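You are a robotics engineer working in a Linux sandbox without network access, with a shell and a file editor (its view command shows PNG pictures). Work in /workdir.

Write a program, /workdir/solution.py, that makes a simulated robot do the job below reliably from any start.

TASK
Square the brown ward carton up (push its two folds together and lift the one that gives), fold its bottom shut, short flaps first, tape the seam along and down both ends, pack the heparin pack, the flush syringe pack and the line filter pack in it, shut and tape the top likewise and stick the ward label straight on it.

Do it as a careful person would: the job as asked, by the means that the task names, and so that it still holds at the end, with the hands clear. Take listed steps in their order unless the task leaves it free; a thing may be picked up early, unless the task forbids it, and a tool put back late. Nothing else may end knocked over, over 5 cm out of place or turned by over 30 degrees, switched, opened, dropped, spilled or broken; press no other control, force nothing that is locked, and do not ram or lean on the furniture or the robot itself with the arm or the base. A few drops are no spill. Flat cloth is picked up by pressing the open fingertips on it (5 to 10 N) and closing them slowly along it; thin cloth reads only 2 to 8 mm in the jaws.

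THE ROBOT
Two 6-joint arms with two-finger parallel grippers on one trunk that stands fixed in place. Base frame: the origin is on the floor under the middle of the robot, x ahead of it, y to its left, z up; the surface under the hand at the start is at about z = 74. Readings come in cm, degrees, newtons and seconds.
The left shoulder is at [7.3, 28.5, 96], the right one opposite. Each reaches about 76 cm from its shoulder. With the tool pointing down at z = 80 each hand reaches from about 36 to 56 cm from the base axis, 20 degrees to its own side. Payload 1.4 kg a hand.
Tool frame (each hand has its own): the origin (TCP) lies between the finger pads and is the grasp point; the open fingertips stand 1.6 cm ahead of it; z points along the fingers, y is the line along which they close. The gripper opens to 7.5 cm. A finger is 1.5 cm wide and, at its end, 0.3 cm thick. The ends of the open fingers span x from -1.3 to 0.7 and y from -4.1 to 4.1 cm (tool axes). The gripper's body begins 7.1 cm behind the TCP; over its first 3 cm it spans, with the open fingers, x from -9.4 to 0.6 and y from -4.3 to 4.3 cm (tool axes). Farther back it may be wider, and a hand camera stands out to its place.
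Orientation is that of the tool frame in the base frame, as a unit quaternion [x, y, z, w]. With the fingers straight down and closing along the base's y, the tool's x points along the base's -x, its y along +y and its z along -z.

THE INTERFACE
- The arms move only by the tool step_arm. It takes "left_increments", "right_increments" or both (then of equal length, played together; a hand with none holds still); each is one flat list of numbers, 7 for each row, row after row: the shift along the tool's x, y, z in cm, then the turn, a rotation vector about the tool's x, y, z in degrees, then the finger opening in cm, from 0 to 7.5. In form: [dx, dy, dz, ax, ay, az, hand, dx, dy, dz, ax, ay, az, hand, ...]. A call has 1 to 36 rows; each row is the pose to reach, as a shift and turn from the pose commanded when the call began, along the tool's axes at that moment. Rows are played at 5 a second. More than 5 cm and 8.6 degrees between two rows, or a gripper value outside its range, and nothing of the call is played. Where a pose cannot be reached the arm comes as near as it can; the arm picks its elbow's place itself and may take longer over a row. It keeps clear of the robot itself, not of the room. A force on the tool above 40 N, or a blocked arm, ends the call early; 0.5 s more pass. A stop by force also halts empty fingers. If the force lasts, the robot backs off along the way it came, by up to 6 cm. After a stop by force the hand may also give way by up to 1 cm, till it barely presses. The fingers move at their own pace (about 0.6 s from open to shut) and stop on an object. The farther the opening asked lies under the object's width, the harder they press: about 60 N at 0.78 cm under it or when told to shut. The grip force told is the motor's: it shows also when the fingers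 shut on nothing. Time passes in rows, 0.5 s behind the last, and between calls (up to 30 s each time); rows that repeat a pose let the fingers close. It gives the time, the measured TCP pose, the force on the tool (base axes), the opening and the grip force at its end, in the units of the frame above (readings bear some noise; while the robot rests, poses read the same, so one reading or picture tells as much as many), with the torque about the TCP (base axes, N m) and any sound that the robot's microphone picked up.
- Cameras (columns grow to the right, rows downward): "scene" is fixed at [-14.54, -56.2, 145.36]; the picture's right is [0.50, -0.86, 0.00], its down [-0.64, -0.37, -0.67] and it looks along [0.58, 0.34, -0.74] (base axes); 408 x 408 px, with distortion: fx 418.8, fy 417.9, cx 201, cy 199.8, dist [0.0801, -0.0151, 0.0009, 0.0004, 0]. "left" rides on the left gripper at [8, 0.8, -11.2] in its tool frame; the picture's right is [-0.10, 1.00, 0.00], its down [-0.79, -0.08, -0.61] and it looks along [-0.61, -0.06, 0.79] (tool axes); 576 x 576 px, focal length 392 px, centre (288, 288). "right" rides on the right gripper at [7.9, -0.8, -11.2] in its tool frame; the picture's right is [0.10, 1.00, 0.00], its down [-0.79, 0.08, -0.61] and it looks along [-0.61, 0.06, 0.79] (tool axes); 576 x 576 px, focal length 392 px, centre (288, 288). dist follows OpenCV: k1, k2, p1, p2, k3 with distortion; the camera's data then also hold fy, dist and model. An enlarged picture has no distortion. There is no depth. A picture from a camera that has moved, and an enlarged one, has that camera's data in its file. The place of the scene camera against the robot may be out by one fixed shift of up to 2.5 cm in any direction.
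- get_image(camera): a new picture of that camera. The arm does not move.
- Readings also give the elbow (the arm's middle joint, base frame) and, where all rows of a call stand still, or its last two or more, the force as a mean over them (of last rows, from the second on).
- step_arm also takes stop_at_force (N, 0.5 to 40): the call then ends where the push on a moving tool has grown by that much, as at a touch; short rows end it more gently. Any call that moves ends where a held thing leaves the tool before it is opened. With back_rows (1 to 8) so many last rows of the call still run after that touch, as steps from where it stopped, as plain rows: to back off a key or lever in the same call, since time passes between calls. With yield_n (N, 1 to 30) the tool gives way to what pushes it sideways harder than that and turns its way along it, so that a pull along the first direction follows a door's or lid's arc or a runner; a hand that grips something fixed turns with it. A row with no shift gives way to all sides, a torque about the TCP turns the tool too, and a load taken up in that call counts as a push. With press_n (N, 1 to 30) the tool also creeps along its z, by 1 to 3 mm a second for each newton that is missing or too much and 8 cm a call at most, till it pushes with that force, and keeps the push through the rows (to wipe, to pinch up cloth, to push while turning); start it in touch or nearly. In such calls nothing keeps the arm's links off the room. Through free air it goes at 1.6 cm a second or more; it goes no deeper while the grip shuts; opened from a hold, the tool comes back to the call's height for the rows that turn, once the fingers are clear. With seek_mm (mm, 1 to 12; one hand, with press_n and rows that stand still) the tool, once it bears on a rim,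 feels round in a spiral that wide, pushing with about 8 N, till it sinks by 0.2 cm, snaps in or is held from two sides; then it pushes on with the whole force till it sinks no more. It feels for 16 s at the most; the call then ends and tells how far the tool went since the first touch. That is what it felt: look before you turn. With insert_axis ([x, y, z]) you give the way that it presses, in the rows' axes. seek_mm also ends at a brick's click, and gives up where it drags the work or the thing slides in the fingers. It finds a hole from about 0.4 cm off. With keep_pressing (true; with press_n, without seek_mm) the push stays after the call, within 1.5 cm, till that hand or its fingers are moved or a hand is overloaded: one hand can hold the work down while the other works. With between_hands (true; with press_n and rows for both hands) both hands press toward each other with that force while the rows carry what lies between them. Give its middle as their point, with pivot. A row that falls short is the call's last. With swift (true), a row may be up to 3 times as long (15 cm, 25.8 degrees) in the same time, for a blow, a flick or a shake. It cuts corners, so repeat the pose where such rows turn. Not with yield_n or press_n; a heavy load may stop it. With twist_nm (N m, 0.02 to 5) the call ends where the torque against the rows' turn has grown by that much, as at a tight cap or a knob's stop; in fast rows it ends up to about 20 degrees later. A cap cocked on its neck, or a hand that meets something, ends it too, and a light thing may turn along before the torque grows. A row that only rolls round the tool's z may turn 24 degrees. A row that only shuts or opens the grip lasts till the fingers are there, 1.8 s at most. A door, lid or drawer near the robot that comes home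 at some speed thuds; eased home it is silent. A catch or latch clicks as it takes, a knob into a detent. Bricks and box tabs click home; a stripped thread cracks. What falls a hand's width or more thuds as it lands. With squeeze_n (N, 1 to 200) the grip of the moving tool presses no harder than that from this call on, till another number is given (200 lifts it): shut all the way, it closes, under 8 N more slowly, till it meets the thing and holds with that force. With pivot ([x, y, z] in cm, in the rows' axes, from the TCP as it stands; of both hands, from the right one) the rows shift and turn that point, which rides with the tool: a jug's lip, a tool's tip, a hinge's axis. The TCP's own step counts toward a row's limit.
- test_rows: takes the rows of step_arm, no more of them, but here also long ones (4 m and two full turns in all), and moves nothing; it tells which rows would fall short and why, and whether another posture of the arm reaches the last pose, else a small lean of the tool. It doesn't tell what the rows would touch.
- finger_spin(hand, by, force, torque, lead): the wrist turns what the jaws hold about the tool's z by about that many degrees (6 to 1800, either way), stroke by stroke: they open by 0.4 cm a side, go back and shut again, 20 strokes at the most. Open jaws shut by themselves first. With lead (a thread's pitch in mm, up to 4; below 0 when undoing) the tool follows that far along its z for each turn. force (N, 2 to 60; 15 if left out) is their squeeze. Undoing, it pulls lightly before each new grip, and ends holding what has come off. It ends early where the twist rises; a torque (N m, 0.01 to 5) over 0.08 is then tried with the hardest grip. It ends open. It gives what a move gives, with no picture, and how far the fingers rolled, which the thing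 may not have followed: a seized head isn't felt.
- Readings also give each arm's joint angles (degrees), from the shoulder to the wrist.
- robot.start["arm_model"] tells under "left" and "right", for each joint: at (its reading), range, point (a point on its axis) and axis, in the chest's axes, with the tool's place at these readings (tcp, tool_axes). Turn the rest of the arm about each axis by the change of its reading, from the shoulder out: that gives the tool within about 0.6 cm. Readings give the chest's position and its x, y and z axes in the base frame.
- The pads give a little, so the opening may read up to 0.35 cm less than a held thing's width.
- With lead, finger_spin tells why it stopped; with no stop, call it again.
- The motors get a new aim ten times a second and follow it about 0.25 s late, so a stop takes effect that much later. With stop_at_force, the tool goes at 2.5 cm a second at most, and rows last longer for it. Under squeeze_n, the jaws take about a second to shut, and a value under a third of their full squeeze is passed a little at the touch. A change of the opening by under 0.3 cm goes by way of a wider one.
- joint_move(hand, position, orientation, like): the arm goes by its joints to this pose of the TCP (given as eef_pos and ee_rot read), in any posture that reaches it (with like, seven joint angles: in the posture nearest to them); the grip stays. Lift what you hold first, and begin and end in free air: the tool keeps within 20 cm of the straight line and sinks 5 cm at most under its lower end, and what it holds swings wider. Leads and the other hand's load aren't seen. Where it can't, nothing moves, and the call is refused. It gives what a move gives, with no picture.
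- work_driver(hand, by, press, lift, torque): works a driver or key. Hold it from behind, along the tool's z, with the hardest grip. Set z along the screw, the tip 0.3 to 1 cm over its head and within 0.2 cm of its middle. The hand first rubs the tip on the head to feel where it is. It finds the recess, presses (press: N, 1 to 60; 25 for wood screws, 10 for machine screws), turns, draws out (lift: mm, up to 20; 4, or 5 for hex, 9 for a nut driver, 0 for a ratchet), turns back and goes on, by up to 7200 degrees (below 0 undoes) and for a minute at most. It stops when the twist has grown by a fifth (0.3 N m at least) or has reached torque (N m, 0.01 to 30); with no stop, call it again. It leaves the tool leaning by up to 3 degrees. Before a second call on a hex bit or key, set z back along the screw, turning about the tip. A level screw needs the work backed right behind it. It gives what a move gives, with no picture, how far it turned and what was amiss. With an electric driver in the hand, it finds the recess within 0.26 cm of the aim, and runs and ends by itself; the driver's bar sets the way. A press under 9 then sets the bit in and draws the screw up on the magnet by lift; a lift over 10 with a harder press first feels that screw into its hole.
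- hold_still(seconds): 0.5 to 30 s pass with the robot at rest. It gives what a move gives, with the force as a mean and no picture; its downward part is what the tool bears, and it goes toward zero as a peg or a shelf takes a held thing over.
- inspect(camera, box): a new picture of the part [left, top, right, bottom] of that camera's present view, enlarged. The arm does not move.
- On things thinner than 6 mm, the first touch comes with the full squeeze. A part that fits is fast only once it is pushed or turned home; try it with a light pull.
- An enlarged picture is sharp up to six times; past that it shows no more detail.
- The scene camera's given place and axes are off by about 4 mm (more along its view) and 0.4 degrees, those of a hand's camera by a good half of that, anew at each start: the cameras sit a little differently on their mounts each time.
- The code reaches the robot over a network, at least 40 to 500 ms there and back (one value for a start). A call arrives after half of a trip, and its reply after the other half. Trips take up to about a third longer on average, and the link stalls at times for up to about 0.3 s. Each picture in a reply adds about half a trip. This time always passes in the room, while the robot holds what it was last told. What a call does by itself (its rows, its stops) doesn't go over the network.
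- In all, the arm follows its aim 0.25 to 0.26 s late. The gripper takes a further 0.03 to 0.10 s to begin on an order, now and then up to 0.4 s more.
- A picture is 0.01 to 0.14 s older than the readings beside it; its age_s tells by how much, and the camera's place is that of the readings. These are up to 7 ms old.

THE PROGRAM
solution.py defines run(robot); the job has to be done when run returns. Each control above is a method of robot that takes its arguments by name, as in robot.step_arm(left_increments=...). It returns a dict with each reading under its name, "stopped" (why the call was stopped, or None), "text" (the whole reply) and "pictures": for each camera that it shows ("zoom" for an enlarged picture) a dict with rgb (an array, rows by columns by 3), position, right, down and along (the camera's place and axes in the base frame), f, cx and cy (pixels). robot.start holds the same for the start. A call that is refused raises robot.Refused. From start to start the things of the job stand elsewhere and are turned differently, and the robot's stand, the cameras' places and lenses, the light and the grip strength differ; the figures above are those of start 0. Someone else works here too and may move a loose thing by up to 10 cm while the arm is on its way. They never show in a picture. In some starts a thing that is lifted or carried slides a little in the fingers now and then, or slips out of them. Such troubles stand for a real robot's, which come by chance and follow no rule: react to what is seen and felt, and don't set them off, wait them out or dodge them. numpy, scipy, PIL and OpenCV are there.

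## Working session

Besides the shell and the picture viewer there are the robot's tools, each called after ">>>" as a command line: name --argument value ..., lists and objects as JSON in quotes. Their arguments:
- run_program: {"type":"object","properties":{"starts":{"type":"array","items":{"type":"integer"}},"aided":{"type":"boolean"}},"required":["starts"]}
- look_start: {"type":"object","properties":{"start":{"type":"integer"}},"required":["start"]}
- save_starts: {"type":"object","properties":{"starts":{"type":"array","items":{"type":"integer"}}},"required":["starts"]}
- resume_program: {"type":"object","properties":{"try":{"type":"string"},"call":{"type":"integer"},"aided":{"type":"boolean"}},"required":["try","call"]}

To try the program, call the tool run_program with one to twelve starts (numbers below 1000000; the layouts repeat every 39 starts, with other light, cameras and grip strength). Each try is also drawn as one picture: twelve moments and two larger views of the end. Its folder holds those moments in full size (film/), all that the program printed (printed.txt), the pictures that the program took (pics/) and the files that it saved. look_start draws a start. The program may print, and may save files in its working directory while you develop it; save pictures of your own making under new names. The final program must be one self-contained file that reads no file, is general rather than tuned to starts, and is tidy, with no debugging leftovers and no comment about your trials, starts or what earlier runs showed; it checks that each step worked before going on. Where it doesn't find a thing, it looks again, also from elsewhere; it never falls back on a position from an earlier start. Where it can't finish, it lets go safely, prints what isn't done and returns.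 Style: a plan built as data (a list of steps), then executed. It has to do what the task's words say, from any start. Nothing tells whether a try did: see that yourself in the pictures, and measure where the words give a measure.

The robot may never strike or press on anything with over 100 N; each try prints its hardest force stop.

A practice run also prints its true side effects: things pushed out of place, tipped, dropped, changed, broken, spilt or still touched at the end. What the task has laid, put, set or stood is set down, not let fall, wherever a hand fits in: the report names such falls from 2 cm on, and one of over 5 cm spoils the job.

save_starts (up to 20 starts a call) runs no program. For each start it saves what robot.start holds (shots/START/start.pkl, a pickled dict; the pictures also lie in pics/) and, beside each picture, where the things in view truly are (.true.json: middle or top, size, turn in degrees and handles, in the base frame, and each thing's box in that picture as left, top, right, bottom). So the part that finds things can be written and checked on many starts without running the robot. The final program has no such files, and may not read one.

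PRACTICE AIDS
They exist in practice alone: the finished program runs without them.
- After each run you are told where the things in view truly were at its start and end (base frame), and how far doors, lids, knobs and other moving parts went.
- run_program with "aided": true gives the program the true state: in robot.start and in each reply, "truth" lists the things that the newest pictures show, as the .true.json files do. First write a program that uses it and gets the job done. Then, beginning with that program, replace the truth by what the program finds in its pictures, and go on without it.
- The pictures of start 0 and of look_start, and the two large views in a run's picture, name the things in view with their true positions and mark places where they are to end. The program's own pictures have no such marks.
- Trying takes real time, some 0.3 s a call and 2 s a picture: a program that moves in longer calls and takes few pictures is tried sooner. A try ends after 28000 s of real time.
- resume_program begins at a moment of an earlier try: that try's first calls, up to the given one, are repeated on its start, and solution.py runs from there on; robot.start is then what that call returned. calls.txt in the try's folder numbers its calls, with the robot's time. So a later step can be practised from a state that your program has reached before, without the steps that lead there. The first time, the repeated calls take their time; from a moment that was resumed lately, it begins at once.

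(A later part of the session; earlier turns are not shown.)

```bash
cd /workdir && cat src/i_fold.py src/k_turn.py src/l_pack.py
```

```text
# ---------------------------------------------------------------- folding flaps

FOLD_RADIUS, SPRING_BACK, BEND = 5.6, 0.59, 108
CREASE_MOMENT, TWIST_FORCE, BEND_FORCE = 0.02, 8, 6


class Folder(Squarer):
    def twist(self, wall, pinch=None):
        """Pinches a flap and turns it about its hinge while pressing down: a push would only shove the light carton along."""
        (hand, last, grips), carton = pinch or PINCHES[wall], self.carton
        first, axis = carton.folds[wall], -carton.hinge(wall).R[:, 1] * np.sign(last)
        self.rest(OTHER[hand])
        keys = partial(twisting, carton, wall, last)
        grip = self.choose(hand, grips, keys, opening=0.5, skip=('carton',), extra=in_twist_way(carton, wall, last), enough=1.5)
        self.arrive(hand, keys(grip)[0], 4)
        self.move(hand, keys(grip)[1], speed=1.5)
        if 0.1 < self.grip(hand, 0) < 0.6:
            peek(self, 'pinched', wall, grip.p, grip.R[:, 2])  #dev
            path = []
            for fold in np.linspace(first, last, 22):
                moment = max(0, CREASE_MOMENT * WALLS[wall][2] * ramp(abs(fold - first), 0, 35) - TWIST_FORCE * grip.p[2] * sin(fold * np.sign(last)) / 100)
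                path.append(pushing(hand, carton.flap(wall, fold) @ grip, -Z * TWIST_FORCE, ZERO, axis * moment))
            self.move(hand, *path, *path[-1:] * DWELL)
            x, _, z = carton.hinge(wall).local(self.pose(hand).p)
            peek(self, 'twisted', round(bearing([z, -x])))  #dev
            self.stand(carton.folded(**{wall: SPRING_BACK * min(bearing([z, -x]), last, key=abs)}))
            self.move(hand, self.carton.flap(wall) @ grip, rows=8)
        self.grip(hand, 2.5)
        self.move(hand, self.command[hand] @ Pose(Z * -6), speed=2)
        self.find_carton(carton)

    def back_up(self, hand, wall):
        """Sets the shut fingertips against a wall, so that the carton cannot slide that way. Returns the way back."""
        hinge = self.carton.hinge(wall)
        choices = [(cost * 0.4 + R[:, 2] @ hinge.R[:, 0] * 2, placing(hinge.at(0.5, 0, -1.8), R, TIP))
                   for cost, R in postures(hand, hinge.p, range(-60, 61, 15), range(25, 96, 10), range(-90, 91, 30))]
        out = hinge.R[:, 0] * 3
        pose = self.choose(hand, choices, lambda pose: [pose + out * 0.4, pose + out], opening=0, enough=1, other=self.resting(OTHER[hand]))
        print('   backs', hinge.R.T @ pose.R[:, 2], hinge.R.T @ pose.R[:, 0])  #dev
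        self.rest(OTHER[hand])
        self.arrive(hand, pose + out, 0)
        self.move(hand, pose, speed=1)
        return pose + out

    def lean_on(self, hand, wall, way, folds, at, dwell=0):
        """Leads a fingertip along the way that a short flap takes through these angles, and presses on the flap as it goes."""
        first = self.carton.folds[wall]
        forces = np.interp(folds, (first, first + 20, max(80, first + 21), max(115, first + 22)), (0, BEND_FORCE, BEND_FORCE, 2.5))
        path = [pushing(hand, pose, self.carton.flap(wall, fold).R[:, 0] * -force, at) for pose, fold, force in zip(way, folds, forces)]
        self.move(hand, *path, *path[-1:] * (2 + dwell))

    def bend(self, wall):
        """The left hand's shut fingertips press the near flap down while the right ones back the carton up."""
        carton, hinge, first = self.carton, self.carton.hinge(wall), self.carton.folds[wall]
        folds = np.linspace(first - 20, BEND, 26)

        def poses(choice, folds):
            return [placing(carton.flap(wall, fold).at(0.4, choice[0], FOLD_RADIUS), choice[1], TIP) for fold in folds]

        backing = self.back_up('right', 'far')
        choices = [(cost * 0.4 + abs(R[:, 2] @ hinge.R[:, 0] + 0.6) * 2 + abs(along) * 0.4, (along, R)) for along in (0, -2, 2)
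                   for cost, R in postures('left', hinge.p, range(-60, 61, 15), range(25, 96, 10), range(-90, 91, 30))]
        choice = self.choose('left', choices, lambda choice: poses(choice, folds[::5]), opening=0, skip=(wall + ' flap',), enough=1.5)
        self.arrive('left', *poses(choice, [first - 32]), 0)
        self.lean_on('left', wall, poses(choice, folds), folds, TIP, DWELL)
        peek(self, 'bent', wall, choice[0], hinge.local(self.pose('left').at(TIP)))  #dev
        self.stand(carton.folded(**{wall: SPRING_BACK * BEND}))
        self.move('left', *poses(choice, np.linspace(BEND, 50, 8)), *[pose + Z * 3 for pose in poses(choice, [50])])
        self.move('right', backing)
        self.find_carton(*[carton.folded(**{wall: fold}) for fold in np.arange(first, 50, 12)])

    def crease(self, wall, last):
        """The open right hand comes down astride a short wall, one finger on the flap, and squeezes the flap toward the wall."""
        carton, hinge, first, s = self.carton, self.carton.hinge(wall), self.carton.folds[wall], 1 if wall == 'far' else -1
        folds, inner = np.linspace(min(first, 70) - 20, 122, 26), TIP + Y * s * (OPEN / 2 + 0.15)

        def poses(choice, folds):
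            leans = np.interp(folds, (30, 110), choice[1:])
            return [placing(carton.flap(wall, fold).at(0.2, choice[0] * s, np.interp(fold, (90, 122), (5.2, 5.8))),
                            hinge.R @ axes([0, s * sin(lean), -cos(lean)], y=-X * s), inner) for fold, lean in zip(folds, leans)]

        backing = self.back_up('left', 'near') if first < 50 else self.rest('left')
        choices = [(abs(high - low) * 0.01 + abs(along) * 0.2, (along, high, low)) for along in np.arange(-4.5, 0.1, 0.5) for high in (0, 10, 20, 30) for low in (-4, 0, 4, 8, 12)]
        choice = self.choose('right', choices, lambda choice: poses(choice, folds[::5]), opening=OPEN, skip=(wall,), enough=1.2)
        way = poses(choice, folds)
        print('   crease', choice, self.gauge('right', OPEN, (wall,))(way))  #dev
        self.arrive('right', *poses(choice, [folds[0] - 10]), OPEN)
        self.lean_on('right', wall, way, folds, inner)
        depth = -hinge.local(self.pose('right').at(inner))[2]
        peek(self, 'astride', hinge.local(self.pose('right').at(inner)))  #dev
        gap = CARD + np.clip(depth, 2, 4) * np.tan(np.radians(180 - last))
        way[-1] += hinge.R[:, 0] * (CARD / 2 - gap / 2 - hinge.local(way[-1].p)[0])
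        self.move('right', way[-1])
        insist(self.play, {'right': [(way[-1], gap)] * DWELL}, squeeze_n=20)
        reached = min(last, 180 - bearing([min(depth, 4), self.width('right') - CARD])) * (depth > 2)
        done = reached > 128
        peek(self, 'creased', wall, round(gap, 2), self.width('right'), self.reading.get('right_finger_force'))  #dev
        insist(self.play, {'right': [(way[-1], opening) for opening in np.linspace(gap + 0.5, OPEN, 8)]})
        insist(self.move, 'right', *poses(choice, np.linspace(115, 40, 8)), speed=1.2)
        if backing:
            self.move('left', backing)
        self.stand(carton.folded(**{wall: SPRING_BACK * reached if done else 60}))
        self.find_carton(*[carton.folded(**{wall: fold}) for fold in np.arange(min(first, 49), 50, 12) if not done])
        # The long flaps hide a short one that is folded this far, so what the fingers felt counts.
        self.stand(self.carton.folded(**{wall: SPRING_BACK * reached if done else min(self.carton.folds[wall], 60)}))

    def work_flap(self, wall, least, action, *arguments):
        """Repeats an action until the flap rests folded by at least this angle."""
        for _ in range(4):
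            if self.carton.folds[wall] < least:
                action(wall, *arguments)
        if self.carton.folds[wall] < least:
            raise Trouble('the %s flap does not fold' % wall)

    def start_flap(self, wall):
        """Twists a short flap in. If it stays up, a long flap may lean into its way: that one is bent outward."""
        self.twist(wall)
        if self.carton.folds[wall] < 15:
            long = max('outer', 'inner', key=self.carton.folds.get)
            self.twist(long, max([(hand, -24, SPLAYS) for hand in SIDE], key=partial(self.twist_room, self.carton, long)))

    def fold_short_flaps(self, crease):
        if self.setbacks and self.carton.height == ON_BOTTOM:
            self.straighten('turn_site')
        for wall in ('far', 'near'):
            self.work_flap(wall, 15, self.start_flap)
        self.work_flap('far', 72, self.crease, crease)
        self.work_flap('near', 52, self.bend)
        self.work_flap('near', 72, self.crease, crease)

    def fold_long_flaps(self, site):
        for wall in ('outer', 'inner'):
            if self.carton.folds[wall] < 37 and self.twist_room(self.carton, wall) < 0.4 + self.setbacks:
                self.straighten(site)
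            self.work_flap(wall, 37, self.twist)

    def presses(self, hand, spots):
        """Poses, with their costs, in which a hand's shut fingertips stand just over one of these spots of the carton."""
        frame = self.carton.frame
        return [(cost + 0.15 * k, placing(frame.at(spot) + Z * 1.2, R, TIP)) for k, spot in enumerate(spots)
                for cost, R in postures(hand, frame.p, np.arange(-60, 31, 10) * SIDE[hand], range(20, 71, 10), range(-90, 91, 30))]

    def hold_down(self, hand, spots, force, **options):
        """A hand's shut fingertips press on the carton, at one of these spots. Returns their pose."""
        pose = self.choose(hand, self.presses(hand, spots), lambda pose: [pose], opening=0, enough=1.5, **options) - Z * 1.2
        frame = self.carton.frame  #dev
        print('   hold', frame.local(pose.at(TIP)), frame.R.T @ pose.R[:, 2], self.gauge(hand, 0, **options)([pose + Z * 1.2]))  #dev
        self.travel(hand, pose + Z * 2.5 - pose.R[:, 2] * 1.5, 0)
        self.settle(hand, tries=1)
        self.move(hand, pose + Z * 0.5, speed=0.8)
        with suppress(Trouble):
            self.move(hand, pushing(hand, pose, force), speed=0.8)
        return pose

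    def let_go(self, hand, pose):
        self.move(hand, pose + Z, pose + Z * 2.5 - pose.R[:, 2] * 3, speed=1.2)


# ---------------------------------------------------------------- carrying the carton between both hands

SECTION = np.array([(0, y, z) for y in (-7.7, 7.7) for z in (5.6, -12.8)])
CLAMP_FORCE, CLAMP_OPENING = 7, {'left': 5, 'right': 0}


def axle(place, roll, lift=0):
    """A level frame in the middle of the carton, when that is rolled by this angle from standing on its flaps."""
    return foot(place) + Z * (lift - (SECTION @ turn(X * roll).T)[:, 2].min())


def on_end(hand, frame, R, roll, out):
    """A hand at its end wall. The left one turns the carton with two fingertips; the right one is only a pivot."""
    if hand == 'left':
        return frame @ placing(X * (11.2 + out), turn(X * roll) @ R, np.array([-1, 0, 1.6]))
    return frame @ placing(X * -(11.2 + out), R, TIP)


class Carrier(Retriever):
    def carry(self, start, goal, first, last, force=CLAMP_FORCE):
        """Clamps the carton by its end walls and carries it from start to goal, while rolling it from the first to the last angle."""
        shares = np.linspace(0, 1, 31 if first != last else 16)
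        keys = [(axle(start + (goal - start) * share, first + (last - first) * share, np.interp(share, (0, 0.14, 0.86, 1), (0, 1.5, 1.5, 0))),
                 (last - first) * (share - 0.5)) for share in shares]
        ways = {'left': [(abs(pitch - 33) * 0.03 + abs(roll) * 0.01, turn(X * roll) @ pointing(180, pitch))
                         for pitch in (25, 33, 41) for roll in range(-45, 46, 15)],
                'right': [((1 - pointing(azimuth, pitch)[0, 2]) * 3 + abs(roll) * 0.003, pointing(azimuth, pitch, roll))
                          for azimuth in range(-72, 1, 6) for pitch in range(10, 61, 10) for roll in range(-100, 101, 20)]}

        def poses(hand, R, keys, out):
            return [on_end(hand, frame, R, roll, out) for frame, roll in keys]

        def samples(hand, R):
            return poses(hand, R, keys[::len(keys) // 2], 0) + poses(hand, R, keys[::len(keys) - 1], 3)

        def clamps(*skip):
            sweep = Drum(keys[len(keys) // 2][0] @ Pose(ZERO, turn(Y * 90)), (30, 30, max(2, 20 - np.linalg.norm((goal - start) * [1.2, 1.2, 0.3]))))
            return {hand: self.choose(hand, ways[hand], partial(samples, hand), opening=CLAMP_OPENING[hand], skip=('carton', 'arm', *skip),
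                                      extra={'sweep': sweep}, enough=1.2) for hand in SIDE}

        try:
            chosen = clamps()
        except Trouble:
            zone = np.vstack([arm_balls(hand, pose, CLAMP_OPENING[hand]) for hand, R in clamps('pack').items() for pose in samples(hand, R)])
            self.clear_packs(np.vstack([zone, self.claim()]), self.packs_near(zone))
            chosen = clamps()
        for hand in SIDE:
            self.travel(hand, *poses(hand, chosen[hand], keys[:1], 3), CLAMP_OPENING[hand])
        self.settle(*SIDE, tries=1)
        closing = [(2, 0), (1, 0), (0, 0), (0, 0.25), (0, 0.5), (0, 0.75), (0, 1)]
        script = [(keys[0], *step) for step in closing] + [(key, 0, 1) for key in keys] + [(keys[-1], *step) for step in closing[::-1] + [(3, 0)]]
        self.play({hand: [(pushing(hand, *poses(hand, chosen[hand], [key], out), key[0].R[:, 0] * -SIDE[hand] * force * share), CLAMP_OPENING[hand])
                          for key, out, share in script] for hand in SIDE})
        peek(self, 'carried')  #dev

    def straighten(self, name):
        """Brings the carton to the site of this name, if it stands off it."""
        site = getattr(self, name)
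        for least in (-2.8, -4, -5):
            here, roll = self.carton.values[:3], ROLLS[self.carton.height]
            if np.hypot(*(here - site)[:2]) < 2.5 and least < here[2] - site[2] < 4.5:
                return
            self.carry(here, site, roll, roll)
            self.stand(Carton([*site, *self.carton.values[3:]], self.carton.height))
            self.find_carton()
        raise Trouble('the carton does not stay at its site')

    def turn_over(self):
        """Two quarter turns stand the carton on its taped bottom. One that does not take is repeated with a firmer clamp."""
        force = CLAMP_FORCE
        while self.carton.height != ON_BOTTOM:
            if force > 2 * CLAMP_FORCE:
                raise Trouble('the carton does not turn between the hands')
            self.straighten('turn_site')
            before, roll = self.carton, ROLLS[self.carton.height]
            self.carry(before.values[:3], self.turn_site, roll, roll + 90, force)
            self.stand(Carton([*self.turn_site, 0, 0, 0, 0, 0], ON_BOTTOM if roll else ON_SIDE))
            self.things['carton as it may be'] = Drum(axle(self.turn_site, 90) @ Pose(ZERO, turn(Y * 90)), (25, 25, 22))
            self.find_carton(before)
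            force += 3 * (self.carton.height == before.height)


# ---------------------------------------------------------------- packing

PACK_SQUEEZE = 25
# For each pack: the hand's way down into the carton, and toward which end of the carton the camera stands out. The way is given in
# the carton's frame: x (toward the camera), y, z, the hand's lean toward its camera and toward the robot, and its turn.
BERTHS = {'heparin pack': ([(-0.8, -2, 15.5, 8, 14, 0), (-0.8, -2.4, 1, 8, 14, 0), (-2.5, -3.6, -2.7, 13, 15, 0), (-3, -4.2, -6.1, 13, 15, 0)], -1),
          'flush syringe pack': ([(-0.8, 0, 15.5, 8, 12, 0), (-0.8, 1, 1, 8, 2, 4), (-2.3, 2.7, -2.8, 12, 0, 6), (-2.7, 3, -7.2, 12, 0, 4)], 1),
          'line filter pack': ([(-0.8, -2, 15.5, 8, 14, 0), (-1, -2.4, 1, 9, 14, 0), (-3.5, -3.6, -2.2, 18, 15, 0), (-3.7, -4.2, -6.3, 18, 15, 0)], 1)}
PACK_GRIPS = [(abs(lean - 12) * 0.02 + abs(cant) * 0.025, (end, lean, cant)) for end in (1, -1) for lean in (4, 12, 20) for cant in (-10, 0, 10)]


def pack_grip(name, end, lean, cant):
    """A grip toward one end of a pack, with the hand leaning toward its camera and canted sideways."""
    length, _, height = PACKS[name][1]
    return Pose([min(length / 2 - 1.2, 7.9 - length / 2) * end, 0, height - 0.7], turn(Z * 90 * (1 - end)) @ turn(X * cant) @ turn(Y * lean) @ axes(-Z, x=X))


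class Packer(Carrier):
    def choose_pack_site(self):
        """The carton is drawn in toward the right arm, which can then reach down into it, and the packs find room behind it."""
        fixed = Obstacles({**TRUNK, **self.things}, ('carton',))

        def cost(place):
            body = carried(foot(place), BODY)
            room = min(fixed.nearest(np.vstack([body, carried(foot(place), TURN_ROOM)]))[0], self.desk.margin(body[:, :3]).min() + 2)
            left, right = np.hypot(*(foot(place).at(X * 11) - shoulder('left'))[:2]), np.hypot(*(foot(place).p - shoulder('right'))[:2])
            return max(0, 1 - room) * 2 + max(0, left - 58) * 0.8 + abs(right - 30.5) * 0.3 + abs(place[2] - 100) * 0.05

        self.pack_site = min((self.turn_site + shift for shift in product(range(-10, 3), range(-8, 5), (-12, -6, 0, 6))), key=cost)
        print('   pack site', self.pack_site, round(cost(self.pack_site), 1))  #dev

    def best_grip(self, name, frame):
        """The best grip on a pack, and the room it leaves; none for which the elbow would have to sink toward the carton."""
        grips = [(cost, choice) for cost, choice in PACK_GRIPS if inverse('right', frame @ pack_grip(name, *choice))[0][1] < 67]
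        return self.best('right', grips, lambda choice: self.grip_keys(frame, pack_grip(name, *choice)),
                         opening=OPEN, skip=(name, 'table'), other=self.resting('left'), apart=3, enough=1.5)[1:3]

    def fetch_pack(self, name):
        if name == self.dropped:
            self.locate(name, 'right')
        for _ in range(6):
            self.shift_until(name, lambda frame, slack: self.best_grip(name, frame)[1] > 0.5 + 0.7 * slack)
            self.rest('left')
            (end, lean, cant), _ = self.best_grip(name, foot(self.places[name]))
            grip = pack_grip(name, end, lean, cant)
            print('   grip', name, self.places[name], end, lean, cant, round(_, 1))  #dev
            lift = foot(self.places[name]).R @ pack_grip(name, end, lean, 0).R[:, 2] * -5
            if self.hover(name, grip, OPEN) and self.take(name, grip, OPEN, PACKS[name][1][1], lift, PACK_SQUEEZE):
                self.hold, self.lying = pack_grip(name, 1, lean, 0), self.lying @ level(0, 0, 0, 90 * (1 - end))
                self.load['right'] = carried(self.hold.inverse(), BALLS[name])
                return
        raise Trouble('the %s could not be taken' % name)

    def way_in(self, name):
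        keys, end = BERTHS[name]
        keys = [self.carton.frame @ Pose([x * end, y, z], turn(X * -cant) @ turn(Z * (90 * (1 - end) + yaw)) @ turn(Y * lean) @ axes(-Z, x=X))
                for x, y, z, lean, cant, yaw in keys]
        return keys[:1] + [one.toward(two, (k + 1) / count) for one, two, count in zip(keys, keys[1:], (7, 3, 7)) for k in range(count)]

    def carton_stays(self):
        """The left hand looks whether the carton still stands where it was."""
        fit = self.fit_carton(self.watch('left', self.carton.frame.at(0, 0, -1), 44, 55), self.carton, 2)
        return fit.count > 40 and fit.match > 0.75 and np.linalg.norm((fit.values - self.carton.values)[:3] / (1, 1, 4)) < 1.3

    def lower(self, name):
        """Takes the pack down into the carton step by step and lets it go there. False, if the hand was held up on the way."""
        way, lag = self.way_in(name), 0
        self.settle('right')
        for k, pose in enumerate(way):
            try:
                self.move('right', pose, speed=0.7)
            except Trouble:
                break
            if k in (7, 10, 17): print(' ', k, self.carton.frame.R.T @ (self.pose('right').p - pose.p), end='')  #dev
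            lag, before = self.pose('right').p[2] - pose.p[2], lag
            if lag > 0.9 or lag > before + 0.4 and k > len(way) - 5:
                break
        arrived = not self.holds() or self.pose('right').p[2] < way[-1].p[2] + 1.6
        print(' lowered', k, round(lag, 2), arrived)  #dev
        if arrived:
            insist(self.grip, 'right', PACKS[name][1][1] + 1.2)
            self.release()
        insist(self.move, 'right', self.command['right'] @ Pose(Z * -2.5), *[pose for pose in way[::-1] if pose.p[2] > way[k].p[2] + 2.5], speed=2)
        return arrived

    def lies_packed(self, name):
        """Whether the carton shows something pale inside, away from the packs that went in before this one."""
        self.travel('right', self.way_in(name)[0])
        view, = self.look('right')
        spots = np.array([(x, y, -6.2) for x in np.arange(-9.5, 10) for y in np.arange(-6, 7)])
        for earlier in list(PACKS)[:list(PACKS).index(name)]:
            keys, end = BERTHS[earlier]
            middle = (keys[-1][0] - pack_grip(earlier, 1, 12, 0).p[0]) * end, keys[-1][1]
            spots = spots[(abs(spots[:, :2] - middle) > np.divide(PACKS[earlier][1][:2], 2) + 1).any(axis=1)]
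        pixels = view.project(self.carton.frame.at(spots))[None]
        area = (sample(view.colour['pale'] * view.open, pixels) > 0.5).sum()
        print('   packed', area, {k: (self.carton.frame.local(t['centre']).round(1), round(wrap(t['yaw'] - self.carton.frame.yaw, 180)), t['tilt']) for k, t in LOG['T'].items() if k == name})  #dev
        return area > 15

    def pack(self, name):
        if name == self.dropped and self.lies_packed(name):
            self.put(name, None)
            return
        if self.held != name:
            self.straighten('pack_site')
            self.fetch_pack(name)
        for just_seen in (False, True, True):
            self.arrive('right', self.way_in(name)[0])
            self.keep_hold()
            if (just_seen or self.carton_stays()) and self.lower(name):
                break
            self.find_carton()
            if np.linalg.norm((self.carton.values[:3] - self.pack_site) / (1, 1, 2)) > 6:
                raise Trouble('the carton has left its site')
        else:
            raise Trouble('the %s does not go down into the carton' % name)
        if not self.lies_packed(name):
            self.put(name, (*self.carton.values[:2], 0))
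            self.dropped = name
            raise Trouble('the %s is not to be seen in the carton' % name)
```

```bash
cd /workdir && cat src/j_tape.py
```

```text
# ---------------------------------------------------------------- the tape gun

GUN, GUN_WEIGHT, GUN_SAG, HANDLE = 'tape gun', 4.9, 2.0, 2.2
ROLLER, GUN_MIDDLE = np.array([14.15, -5, 2.9]), np.array([2.5, -0.5, 2.9])
# The gun lies nose away, but is worked with the hand the other way round: so it is first turned on the table.
TURNING_GRIPS = [(abs(lean) * 0.02 + abs(x + 7) * 0.1 + (s > 0), Pose([x, -1.75, 2.9], turn(Y * lean) @ axes(-Z, x=X * s)))
                 for x, most in ((-6, -12), (-7.5, 0), (-9, 10)) for lean in (-24, -12, 0, 10) for s in (-1, 1) if lean <= most]
WORKING_GRIP = Pose([-5, -1.75, 2.9], axes(heading(0, -65), x=X))
# The roller's way in the carton's frame: x, z, the nose's tilt, and the push along x and z.
TAPE_APPROACH = [(-11, 11, 76), (-16.5, 9, 86), (-16.5, 3, 90), (-16, -3, 90)]
TAPE_START = [(-14.2, -5.1, 90, 0, 0), (-12.4, -4.8, 90, 3, 1), (-12.4, -4.6, 90, 7, 1), (-12.4, -3.6, 90, 7, 1)]
TAPE_ON = [(-12.4, -2, 90, 6, 1), (-12.4, 0.2, 90, 5, 1), (-12.05, 1.2, 86, 4, -2), (-11.2, 1.6, 82, 2, -5), (-8, 1.6, 70, 2, -7),
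           (-4, 1.6, 70, 2, -7), (-0.3, 1.6, 72, 2, -7)]
TAPE_OFF = [(3.5, 1.6, 65, 2, -7), (7, 1.6, 55, 2, -7), (10.5, 1.6, 45, 2, -7), (13.4, 1, 37, 2, 0), (13.1, -1, 33, 0.5, -1.5)]
TAPE_DOWN = [(12.3, -1.3, 33, -4.5, -1.5), (12.3, -2.4, 33, -6, -2), (12.3, -3.5, 33, -6, -2), (12.3, -4.6, 33, -6, -2), (12.3, -4.7, 33, -7, -2)]
TAPE_CUT = [(13.2, -4.8, 45, 0, 0), (13.5, -4.8, 60, 0, 0), (15.3, -4.8, 75, 0, 0), (18, -5.5, 82, 0, 0), (20.5, -6, 85, 0, 0), (23, -6.5, 85, 0, 0),
            (25, -6.5, 87, 0, 0)]


class Taper(Folder):
    held = dropped = gun_start = None
    strips = ()

    def grip_keys(self, frame, grip):
        return [frame @ grip + Z * 0.4, frame @ grip @ Pose(Z * -7)]

    def hover(self, name, grip, opening):
        """Brings the right hand before a grip and looks at the thing from there. False, if it has been moved."""
        self.arrive('right', self.grip_keys(foot(self.places[name]), grip)[1], opening)
        return self.locate(name, 'right', self.look('right')) < 2.5

    def take(self, name, grip, opening, width, lift, squeeze=200, frame=None):
        """Shuts the right hand on a thing and lifts it a little. False, if it holds nothing of that width."""
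        frame = frame or foot(self.places[name])
        goal = frame @ grip
        if max(np.divide(self.command['right'].gap(goal @ Pose(Z * -7)), (3, 20))) > 1:
            self.arrive('right', goal @ Pose(Z * -7), opening)
        self.move('right', goal @ Pose(Z * -3.5), opening=opening, speed=2)
        self.settle('right', tries=1)
        self.move('right', goal, speed=1.2)
        more = self.grip('right', 0, squeeze) - width
        print('   take', name, round(more, 2))  #dev
        if not -0.7 < more < 0.4 + 3 * abs(grip.R[2, 1]):
            self.grip('right', opening)
            self.move('right', goal @ Pose(Z * -7), speed=2)
            return False
        self.held, self.lying, self.held_width = name, frame, width
        self.hold, self.load['right'] = grip, carried(grip.inverse(), BALLS[name])
        self.sag = GUN_SAG * (name == GUN)
        self.put(name, None)
        self.move('right', goal + lift, speed=1.2)
        self.keep_hold()
        return True

    def holds(self):
        return self.width('right') > self.held_width - 1.3

    def keep_hold(self):
        if not self.holds():
            raise Slip('the %s has slipped from the fingers' % self.held)

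    def release(self):
        self.held, self.load['right'], self.sag = None, EMPTY, 0

    def lay(self, name, place, opening):
        goal = foot(place) @ self.hold
        if max(self.command['right'].gap(goal)) > 2:
            self.travel('right', goal + Z * 5)
        self.move('right', goal + Z * 1.2, speed=0.8)
        with suppress(Trouble):
            self.move('right', goal, speed=0.3, stop_at_force=20)
        self.grip('right', opening)
        self.release()
        self.put(name, place)
        self.move('right', goal @ Pose(Z * -7), speed=2)

    def turning_grip(self, *frames):
        astray = abs(wrap(frames[0].yaw - self.gun_home[2])) > 60
        grips = [(cost, grip) for cost, grip in TURNING_GRIPS if astray or grip.R[0, 0] < 0]

        def poses(grip):
            return [pose for frame in frames for pose in self.grip_keys(frame, grip)[:1 + (frame in (frames[0], frames[-1]))]]

        return self.best('right', grips, poses, opening=5, skip=(GUN, 'table', 'arm'))[1:3]

    def turning_way(self, place):
        """The grip and the frames by which the gun is best swung round to this place, and the room that they leave."""
        fixed, start, best = Obstacles(self.things, (GUN,)), foot(self.places[GUN]), (-99, None, None)
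        shift = np.r_[(place - self.places[GUN])[:2], 0]
        for delay, detour in product((1, 2, 0.5), sorted(product(range(-6, 7, 3), range(-6, 10, 3), [0]), key=np.linalg.norm)):
            frames = [Pose(start.p + shift * share + np.multiply(detour, abs(sin(180 * share)) ** 0.5), start.toward(foot(place), share ** delay).R)
                      for share in np.linspace(0, 1, 9)]
            room = min(fixed.nearest(carried(frame, BALLS[GUN]))[0] for frame in frames) + 1
            if room > best[0]:
                grip, hand_room = self.turning_grip(*frames)
                best = max(best, (min(room, hand_room), grip, frames), key=lambda way: way[0])
            if best[0] > 1.5:
                break
        return best

    def turn_gun(self, place):
        for _ in range(4):
            room, grip, frames = self.turning_way(place)
            if room < -0.5 - 0.3 * self.setbacks:
                raise Trouble('there is no room to turn the tape gun')
            if self.hover(GUN, grip, 5) and self.take(GUN, grip, 5, HANDLE, Z * 0.7):
                self.move('right', *[frame @ grip + Z * 0.7 for frame in frames[1:]], speed=1.5, spin=4)
                self.lay(GUN, place, 5)
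                if self.locate(GUN, 'right', self.look('right')) < 2:
                    return
        raise Trouble('the tape gun could not be turned')

    def stage_gun(self):
        """Lays the gun where the working grip can be taken, out of the carton's way."""
        self.shift_until(GUN, lambda frame, slack: self.turning_grip(frame)[1] > 0.4 + 0.8 * slack, force=9)
        here = self.places[GUN]
        self.gun_start = here if self.gun_start is None else self.gun_start
        fixed, gauge = Obstacles(self.things, (GUN,)), self.gauge('right', 4.5, (GUN, 'table', 'arm'))
        zone, places = self.claim(), []
        for shift in product(range(-10, 17, 2), range(-10, 17, 2), range(-10, 121, 10)):
            place = self.gun_start + shift
            frame = foot(place)
            room = gauge(self.grip_keys(frame, WORKING_GRIP), 0.5)[0]
            if room > 0.5:
                balls = carried(frame, BALLS[GUN])
                room = min(room, fixed.nearest(balls)[0], between(balls, zone) + 1, self.desk.margin(frame.at(HUB)) - 4,
                           Obstacles(TRUNK).nearest(balls + [0, 0, 4, 0])[0], 2)
                places += [(np.hypot(*(place - here)[:2]) * 0.05 + abs(shift[2]) * 0.005 - room, tuple(place))] * int(room > 0.3)
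        best = -0.5 - 0.3 * self.setbacks, None
        for _, place in sorted(places)[:40]:
            best = max(best, (self.turning_way(place)[0] if any(place != here) else 2, place), key=lambda pair: pair[0])
            if best[0] > 0:
                break
        if best[1] is None:
            raise Trouble('there is no place to lay the tape gun ready')
        self.gun_stage = np.array(best[1])
        print('   stage', self.gun_home.round(), self.gun_start.round(), self.gun_stage.round())  #dev
        if any(self.gun_stage != here):
            self.turn_gun(self.gun_stage)

    def return_gun(self):
        self.rest('left')
        self.locate(GUN, 'right')
        if np.linalg.norm((self.places[GUN] - self.gun_start) / (1, 1, 5)) > 2.5:
            self.turn_gun(self.gun_start)
        for _ in range(3):
            if np.hypot(*(self.places[GUN] - self.gun_home)[:2]) < 2.5:
                return
            here = foot(self.places[GUN])
            self.slide(GUN, [here.toward(foot(self.gun_home), share) for share in np.linspace(0, 1, 8)], 9)
        raise Trouble('the tape gun does not slide back to its place')

    def upright(self, x, z, tilt, y=0):
        """The right hand's pose for the roller at this place in the carton's frame."""
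        R = np.column_stack([heading(180, -tilt), heading(180, 90 - tilt), Y])
        return self.carton.frame @ placing(np.array([x, y, z]), R, ROLLER) @ self.hold

    def bearing_on(self, pose, force):
        """The command that carries the gun at this pose and presses its roller on with this force."""
        roller, middle, lift = self.hold.local(ROLLER), self.hold.local(GUN_MIDDLE), Z * GUN_WEIGHT
        return pushing('right', pose, force + lift, roller, cross(pose.R @ (middle - roller), lift) * 0.01)

    def check_gun(self):
        """The left hand looks how the gun lies in the right one, and where that puts it against the carton. True, if it is fit to work."""
        views = self.watch('left', self.carton.frame.at(0, 0, 7), 42, 35, OPEN)
        tool, height = self.pose('right'), self.carton.height

        def hold(values):
            return Pose(self.hold.p + values[:3], turn(values[3:]) @ self.hold.R)

        def gun(values):
            return [('tape', box) for colour, box in parts_of(GUN, tool @ hold(values).inverse()) if colour != 'red']

        cover, spread = Cover(views, ['tape']), np.array([1.2, 0.4, 1, 1.5, 6, 1.5])
        _, start = climb(lambda values: cover.sums(gun(values))[0] - 5 * ((values / spread) ** 2).sum(), np.zeros(6), spread, 3)
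        fit = Fit(views, lambda values: gun(values[:6]) + Carton(values[6:], height).parts(), np.r_[np.zeros(6), self.carton.values],
                  np.r_[spread, 0.5, 0.5, 1.5, 1.5, 5, 5, 5, 5], self.calibration, start=np.r_[start, self.carton.values])
        count, match = agreement(views, gun(fit.values[:6]), self.screens())
        print('   gun in hand', start, fit.values[:6], fit.doubt[:6], count, round(match, 2), (fit.values[6:] - self.carton.values)[:3], gun_miss(self, tool @ hold(fit.values[:6]).inverse(), fit.values[6:]))  #dev
        if count < 15 or match < 0.5 or abs(fit.values[4]) > 14:
            return False
        self.learn(fit)
        self.hold = (tool @ hold(fit.values[:6]).inverse()).inverse() @ self.pose('right')
        self.stand(Carton(fit.values[6:], height))
        return True

    def fetch_gun(self):
        for _ in range(4):
            self.rest('left')
            self.locate(GUN, 'right')
            if self.gauge('right', 4.5, (GUN, 'table'))(self.grip_keys(foot(self.places[GUN]), WORKING_GRIP))[0] < 0.2:
                self.stage_gun()
            if self.take(GUN, WORKING_GRIP, 4.5, HANDLE, Z * 4):
                self.travel('right', self.bearing_on(self.upright(-4, 9.5, 65), ZERO))
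                self.keep_hold()
                if self.check_gun():
                    return
                self.lay(GUN, self.gun_stage, 4.5)
        raise Trouble('the tape gun could not be taken')

    def shut_flaps(self):
        """The open left hand comes down on both long flaps and follows them till they lie flat. Returns its pose there."""
        frame, first = self.carton.frame, 45 if min(self.carton.folds['inner'], self.carton.folds['outer']) < 70 else 90

        def astride(fold):
            pose = frame @ placing(np.array([7, 0, 0.4 + FOLD_RADIUS * cos(fold) + 0.3 * sin(fold)]), pointing(180, 45), TIP)
            return pose, min(OPEN, 2 * (FLAP - FOLD_RADIUS * sin(fold) + 0.3 * cos(fold)))

        self.arrive('left', astride(25)[0] + Z * 2, OPEN)
        steps = [(astride(fold), ramp(fold, first - 10, first + 25)) for fold in (25, *range(30, 91, 4))] + [(astride(90), 1.5 - first / 90)]
        self.play({'left': [(pushing('left', pose, -Z * 20 * share), opening) for (pose, opening), share in steps]})
        peek(self, 'shut', frame.local(self.pose('left').at(TIP)))  #dev
        if abs(frame.local(self.pose('left').at(TIP))[2]) > 1.8:
            raise Trouble('the long flaps do not shut')
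        self.stand(self.carton.folded(**dict.fromkeys(WALLS, 90)))
        return astride(90)[0]

    def give_way(self, pose):
        """Leans the left hand off the seam, about its fingertips, as far as the right one needs for this pose."""
        for _ in range(3):
            if not self.too_close('right', [pose], None):
                return
            left = self.command['left']
            self.move('left', left.turned(self.carton.frame.R[:, 0] * 4, left.at(TIP)), spin=2)

    def roll_to(self, x, z, tilt, push_x, push_z):
        """Leads the roller to a place and takes out how it drifts wherever it does not press. Returns by how much it misses."""
        frame, force, text = self.carton.frame, np.array([push_x, 0, push_z]), ''
        pose = self.bearing_on(self.upright(x + self.drift[0], z + self.drift[2], tilt, self.drift[1]), frame.R @ force)
        with suppress(Trouble):
            if x > 12 and z > -4:
                self.give_way(pose)
            text = self.move('right', pose, speed=0.5, spin=3, rows=3)
        self.keep_hold()
        miss = [x, 0, z] - frame.local(self.pose('right').at(self.hold.local(ROLLER)))
        self.drift += 0.6 * np.clip(miss, -0.8, 0.8) * (abs(force) < 3) * (force.any() or x < 0 or Y)
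        self.sounds += re.findall(r'\b(?:rip|snap)\b', text)
        print(f' {x},{z}:', *miss.round(1), *re.findall(r'\b(?:rip|snap)\b', text), end=';')  #dev
        return miss

    def roll(self, way):
        """Rolls along the way, and returns what the tape sounded like."""
        self.sounds = []
        for step in way:
            miss = self.roll_to(*step)
            if way is TAPE_DOWN and miss[2] < -0.5:
                self.roll_to(13.6, step[1], 29, 0, -1.5)
                self.roll_to(*step)
            if way is TAPE_CUT and 'snap' in self.sounds:
                break
        return self.sounds

    def change_hold(self, astride):
        """The left hand gets out of the gun's way, and holds the carton down beside the seam instead. Returns its pose there."""
        axes, ahead = self.carton.frame.R, [self.upright(*step[:3]) for step in TAPE_OFF + TAPE_DOWN + TAPE_CUT]
        gun = {'gun %d %d' % (i, k): box for i, pose in enumerate(ahead) for k, (_, box) in enumerate(parts_of(GUN, pose @ self.hold.inverse()))}
        for shift in ((1.5, -0.5, 0.7), (5, -1.5, 1.8)):
            with suppress(Trouble):
                self.move('left', astride + axes @ shift, speed=1)
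        return self.hold_down('left', [(x, -5.7, 0.6) for x in (3, 6, 0, -3)], axes @ [2, 0, -22], skip=('flap',),
                              other=np.vstack([arm_balls('right', pose, 2) for pose in ahead]), extra=gun)

    def run_gun(self):
        """Lays one strip from the far wall over the seam to the near wall, and notes whether it took at the start and ran on unbroken."""
        self.move('right', *[self.bearing_on(self.upright(*step), ZERO) for step in TAPE_APPROACH], speed=2, spin=5)
        astride, self.drift = self.shut_flaps(), np.zeros(3)
        start, sounds = self.roll(TAPE_START), self.roll(TAPE_ON)
        peek(self, 'half')  #dev
        holder = self.change_hold(astride)
        sounds += self.roll(TAPE_OFF)
        self.roll(TAPE_DOWN)
        peek(self, 'down')  #dev
        self.roll(TAPE_CUT)
        self.strips += (start[-1:] == ['rip'] and 'snap' not in sounds,)
        self.move('right', self.bearing_on(self.upright(21, -4, 85), ZERO), speed=1)
        self.let_go('left', holder)
        self.move('right', *[self.bearing_on(self.upright(*step), ZERO) for step in ((19, 4, 88, 4), (8, 7, 88, 7))], speed=2)
        self.rest('left')
        self.lay(GUN, self.gun_stage, 4.5)

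    def taped(self, views, points):
        """Which of the points on the carton's middle plane show tape: a deeper orange than the card on both sides."""
        frame, marks = self.carton.frame, np.zeros(len(points), bool)
        for view in views:
            pixels = view.project(frame.at(points[:, None] + np.outer((-5.2, -0.6, 0.6, 5.2), Y)))
            orange = sample(view.orange, pixels)
            marks |= (sample(view.open, pixels).min(axis=1) > 0.9) & (orange[:, 1:3].min(axis=1) - orange[:, ::3].min(axis=1) > 0.25)
        return marks

    def tape_lies(self):
        """Whether the pictures show the flaps shut, and tape all along the seam and well down the near wall."""
        views = self.find_carton(self.carton.folded(inner=50, outer=50), loose=0)
        frame = self.carton.frame
        along = self.taped(views, np.outer(np.arange(-10, 10.1), X) + Z * 0.6)
        views = self.watch('left', frame.at(9, 0, -2), 28, facing=frame.R[:, 0])
        self.stand(Carton(self.fit_carton(views, self.carton, 0).values, self.carton.height))
        down = self.taped(views, X * 11.2 - np.outer(np.arange(0.5, 10, 0.5), Z))
        print('   tape', *(''.join('.#'[int(k)] for k in marks) for marks in (along, down)))  #dev
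        return min(self.carton.folds['inner'], self.carton.folds['outer']) > 80 and along.mean() > 0.9 and down[1:6].all()

    def tape(self):
        while not (self.strips and self.tape_lies() and (any(self.strips) or len(self.strips) > 1)):
            if len(self.strips) > 2:
                raise Trouble('the tape does not lie along the seam and down the ends')
            self.straighten('site')
            self.fetch_gun()
            self.run_gun()
        self.strips = ()
```

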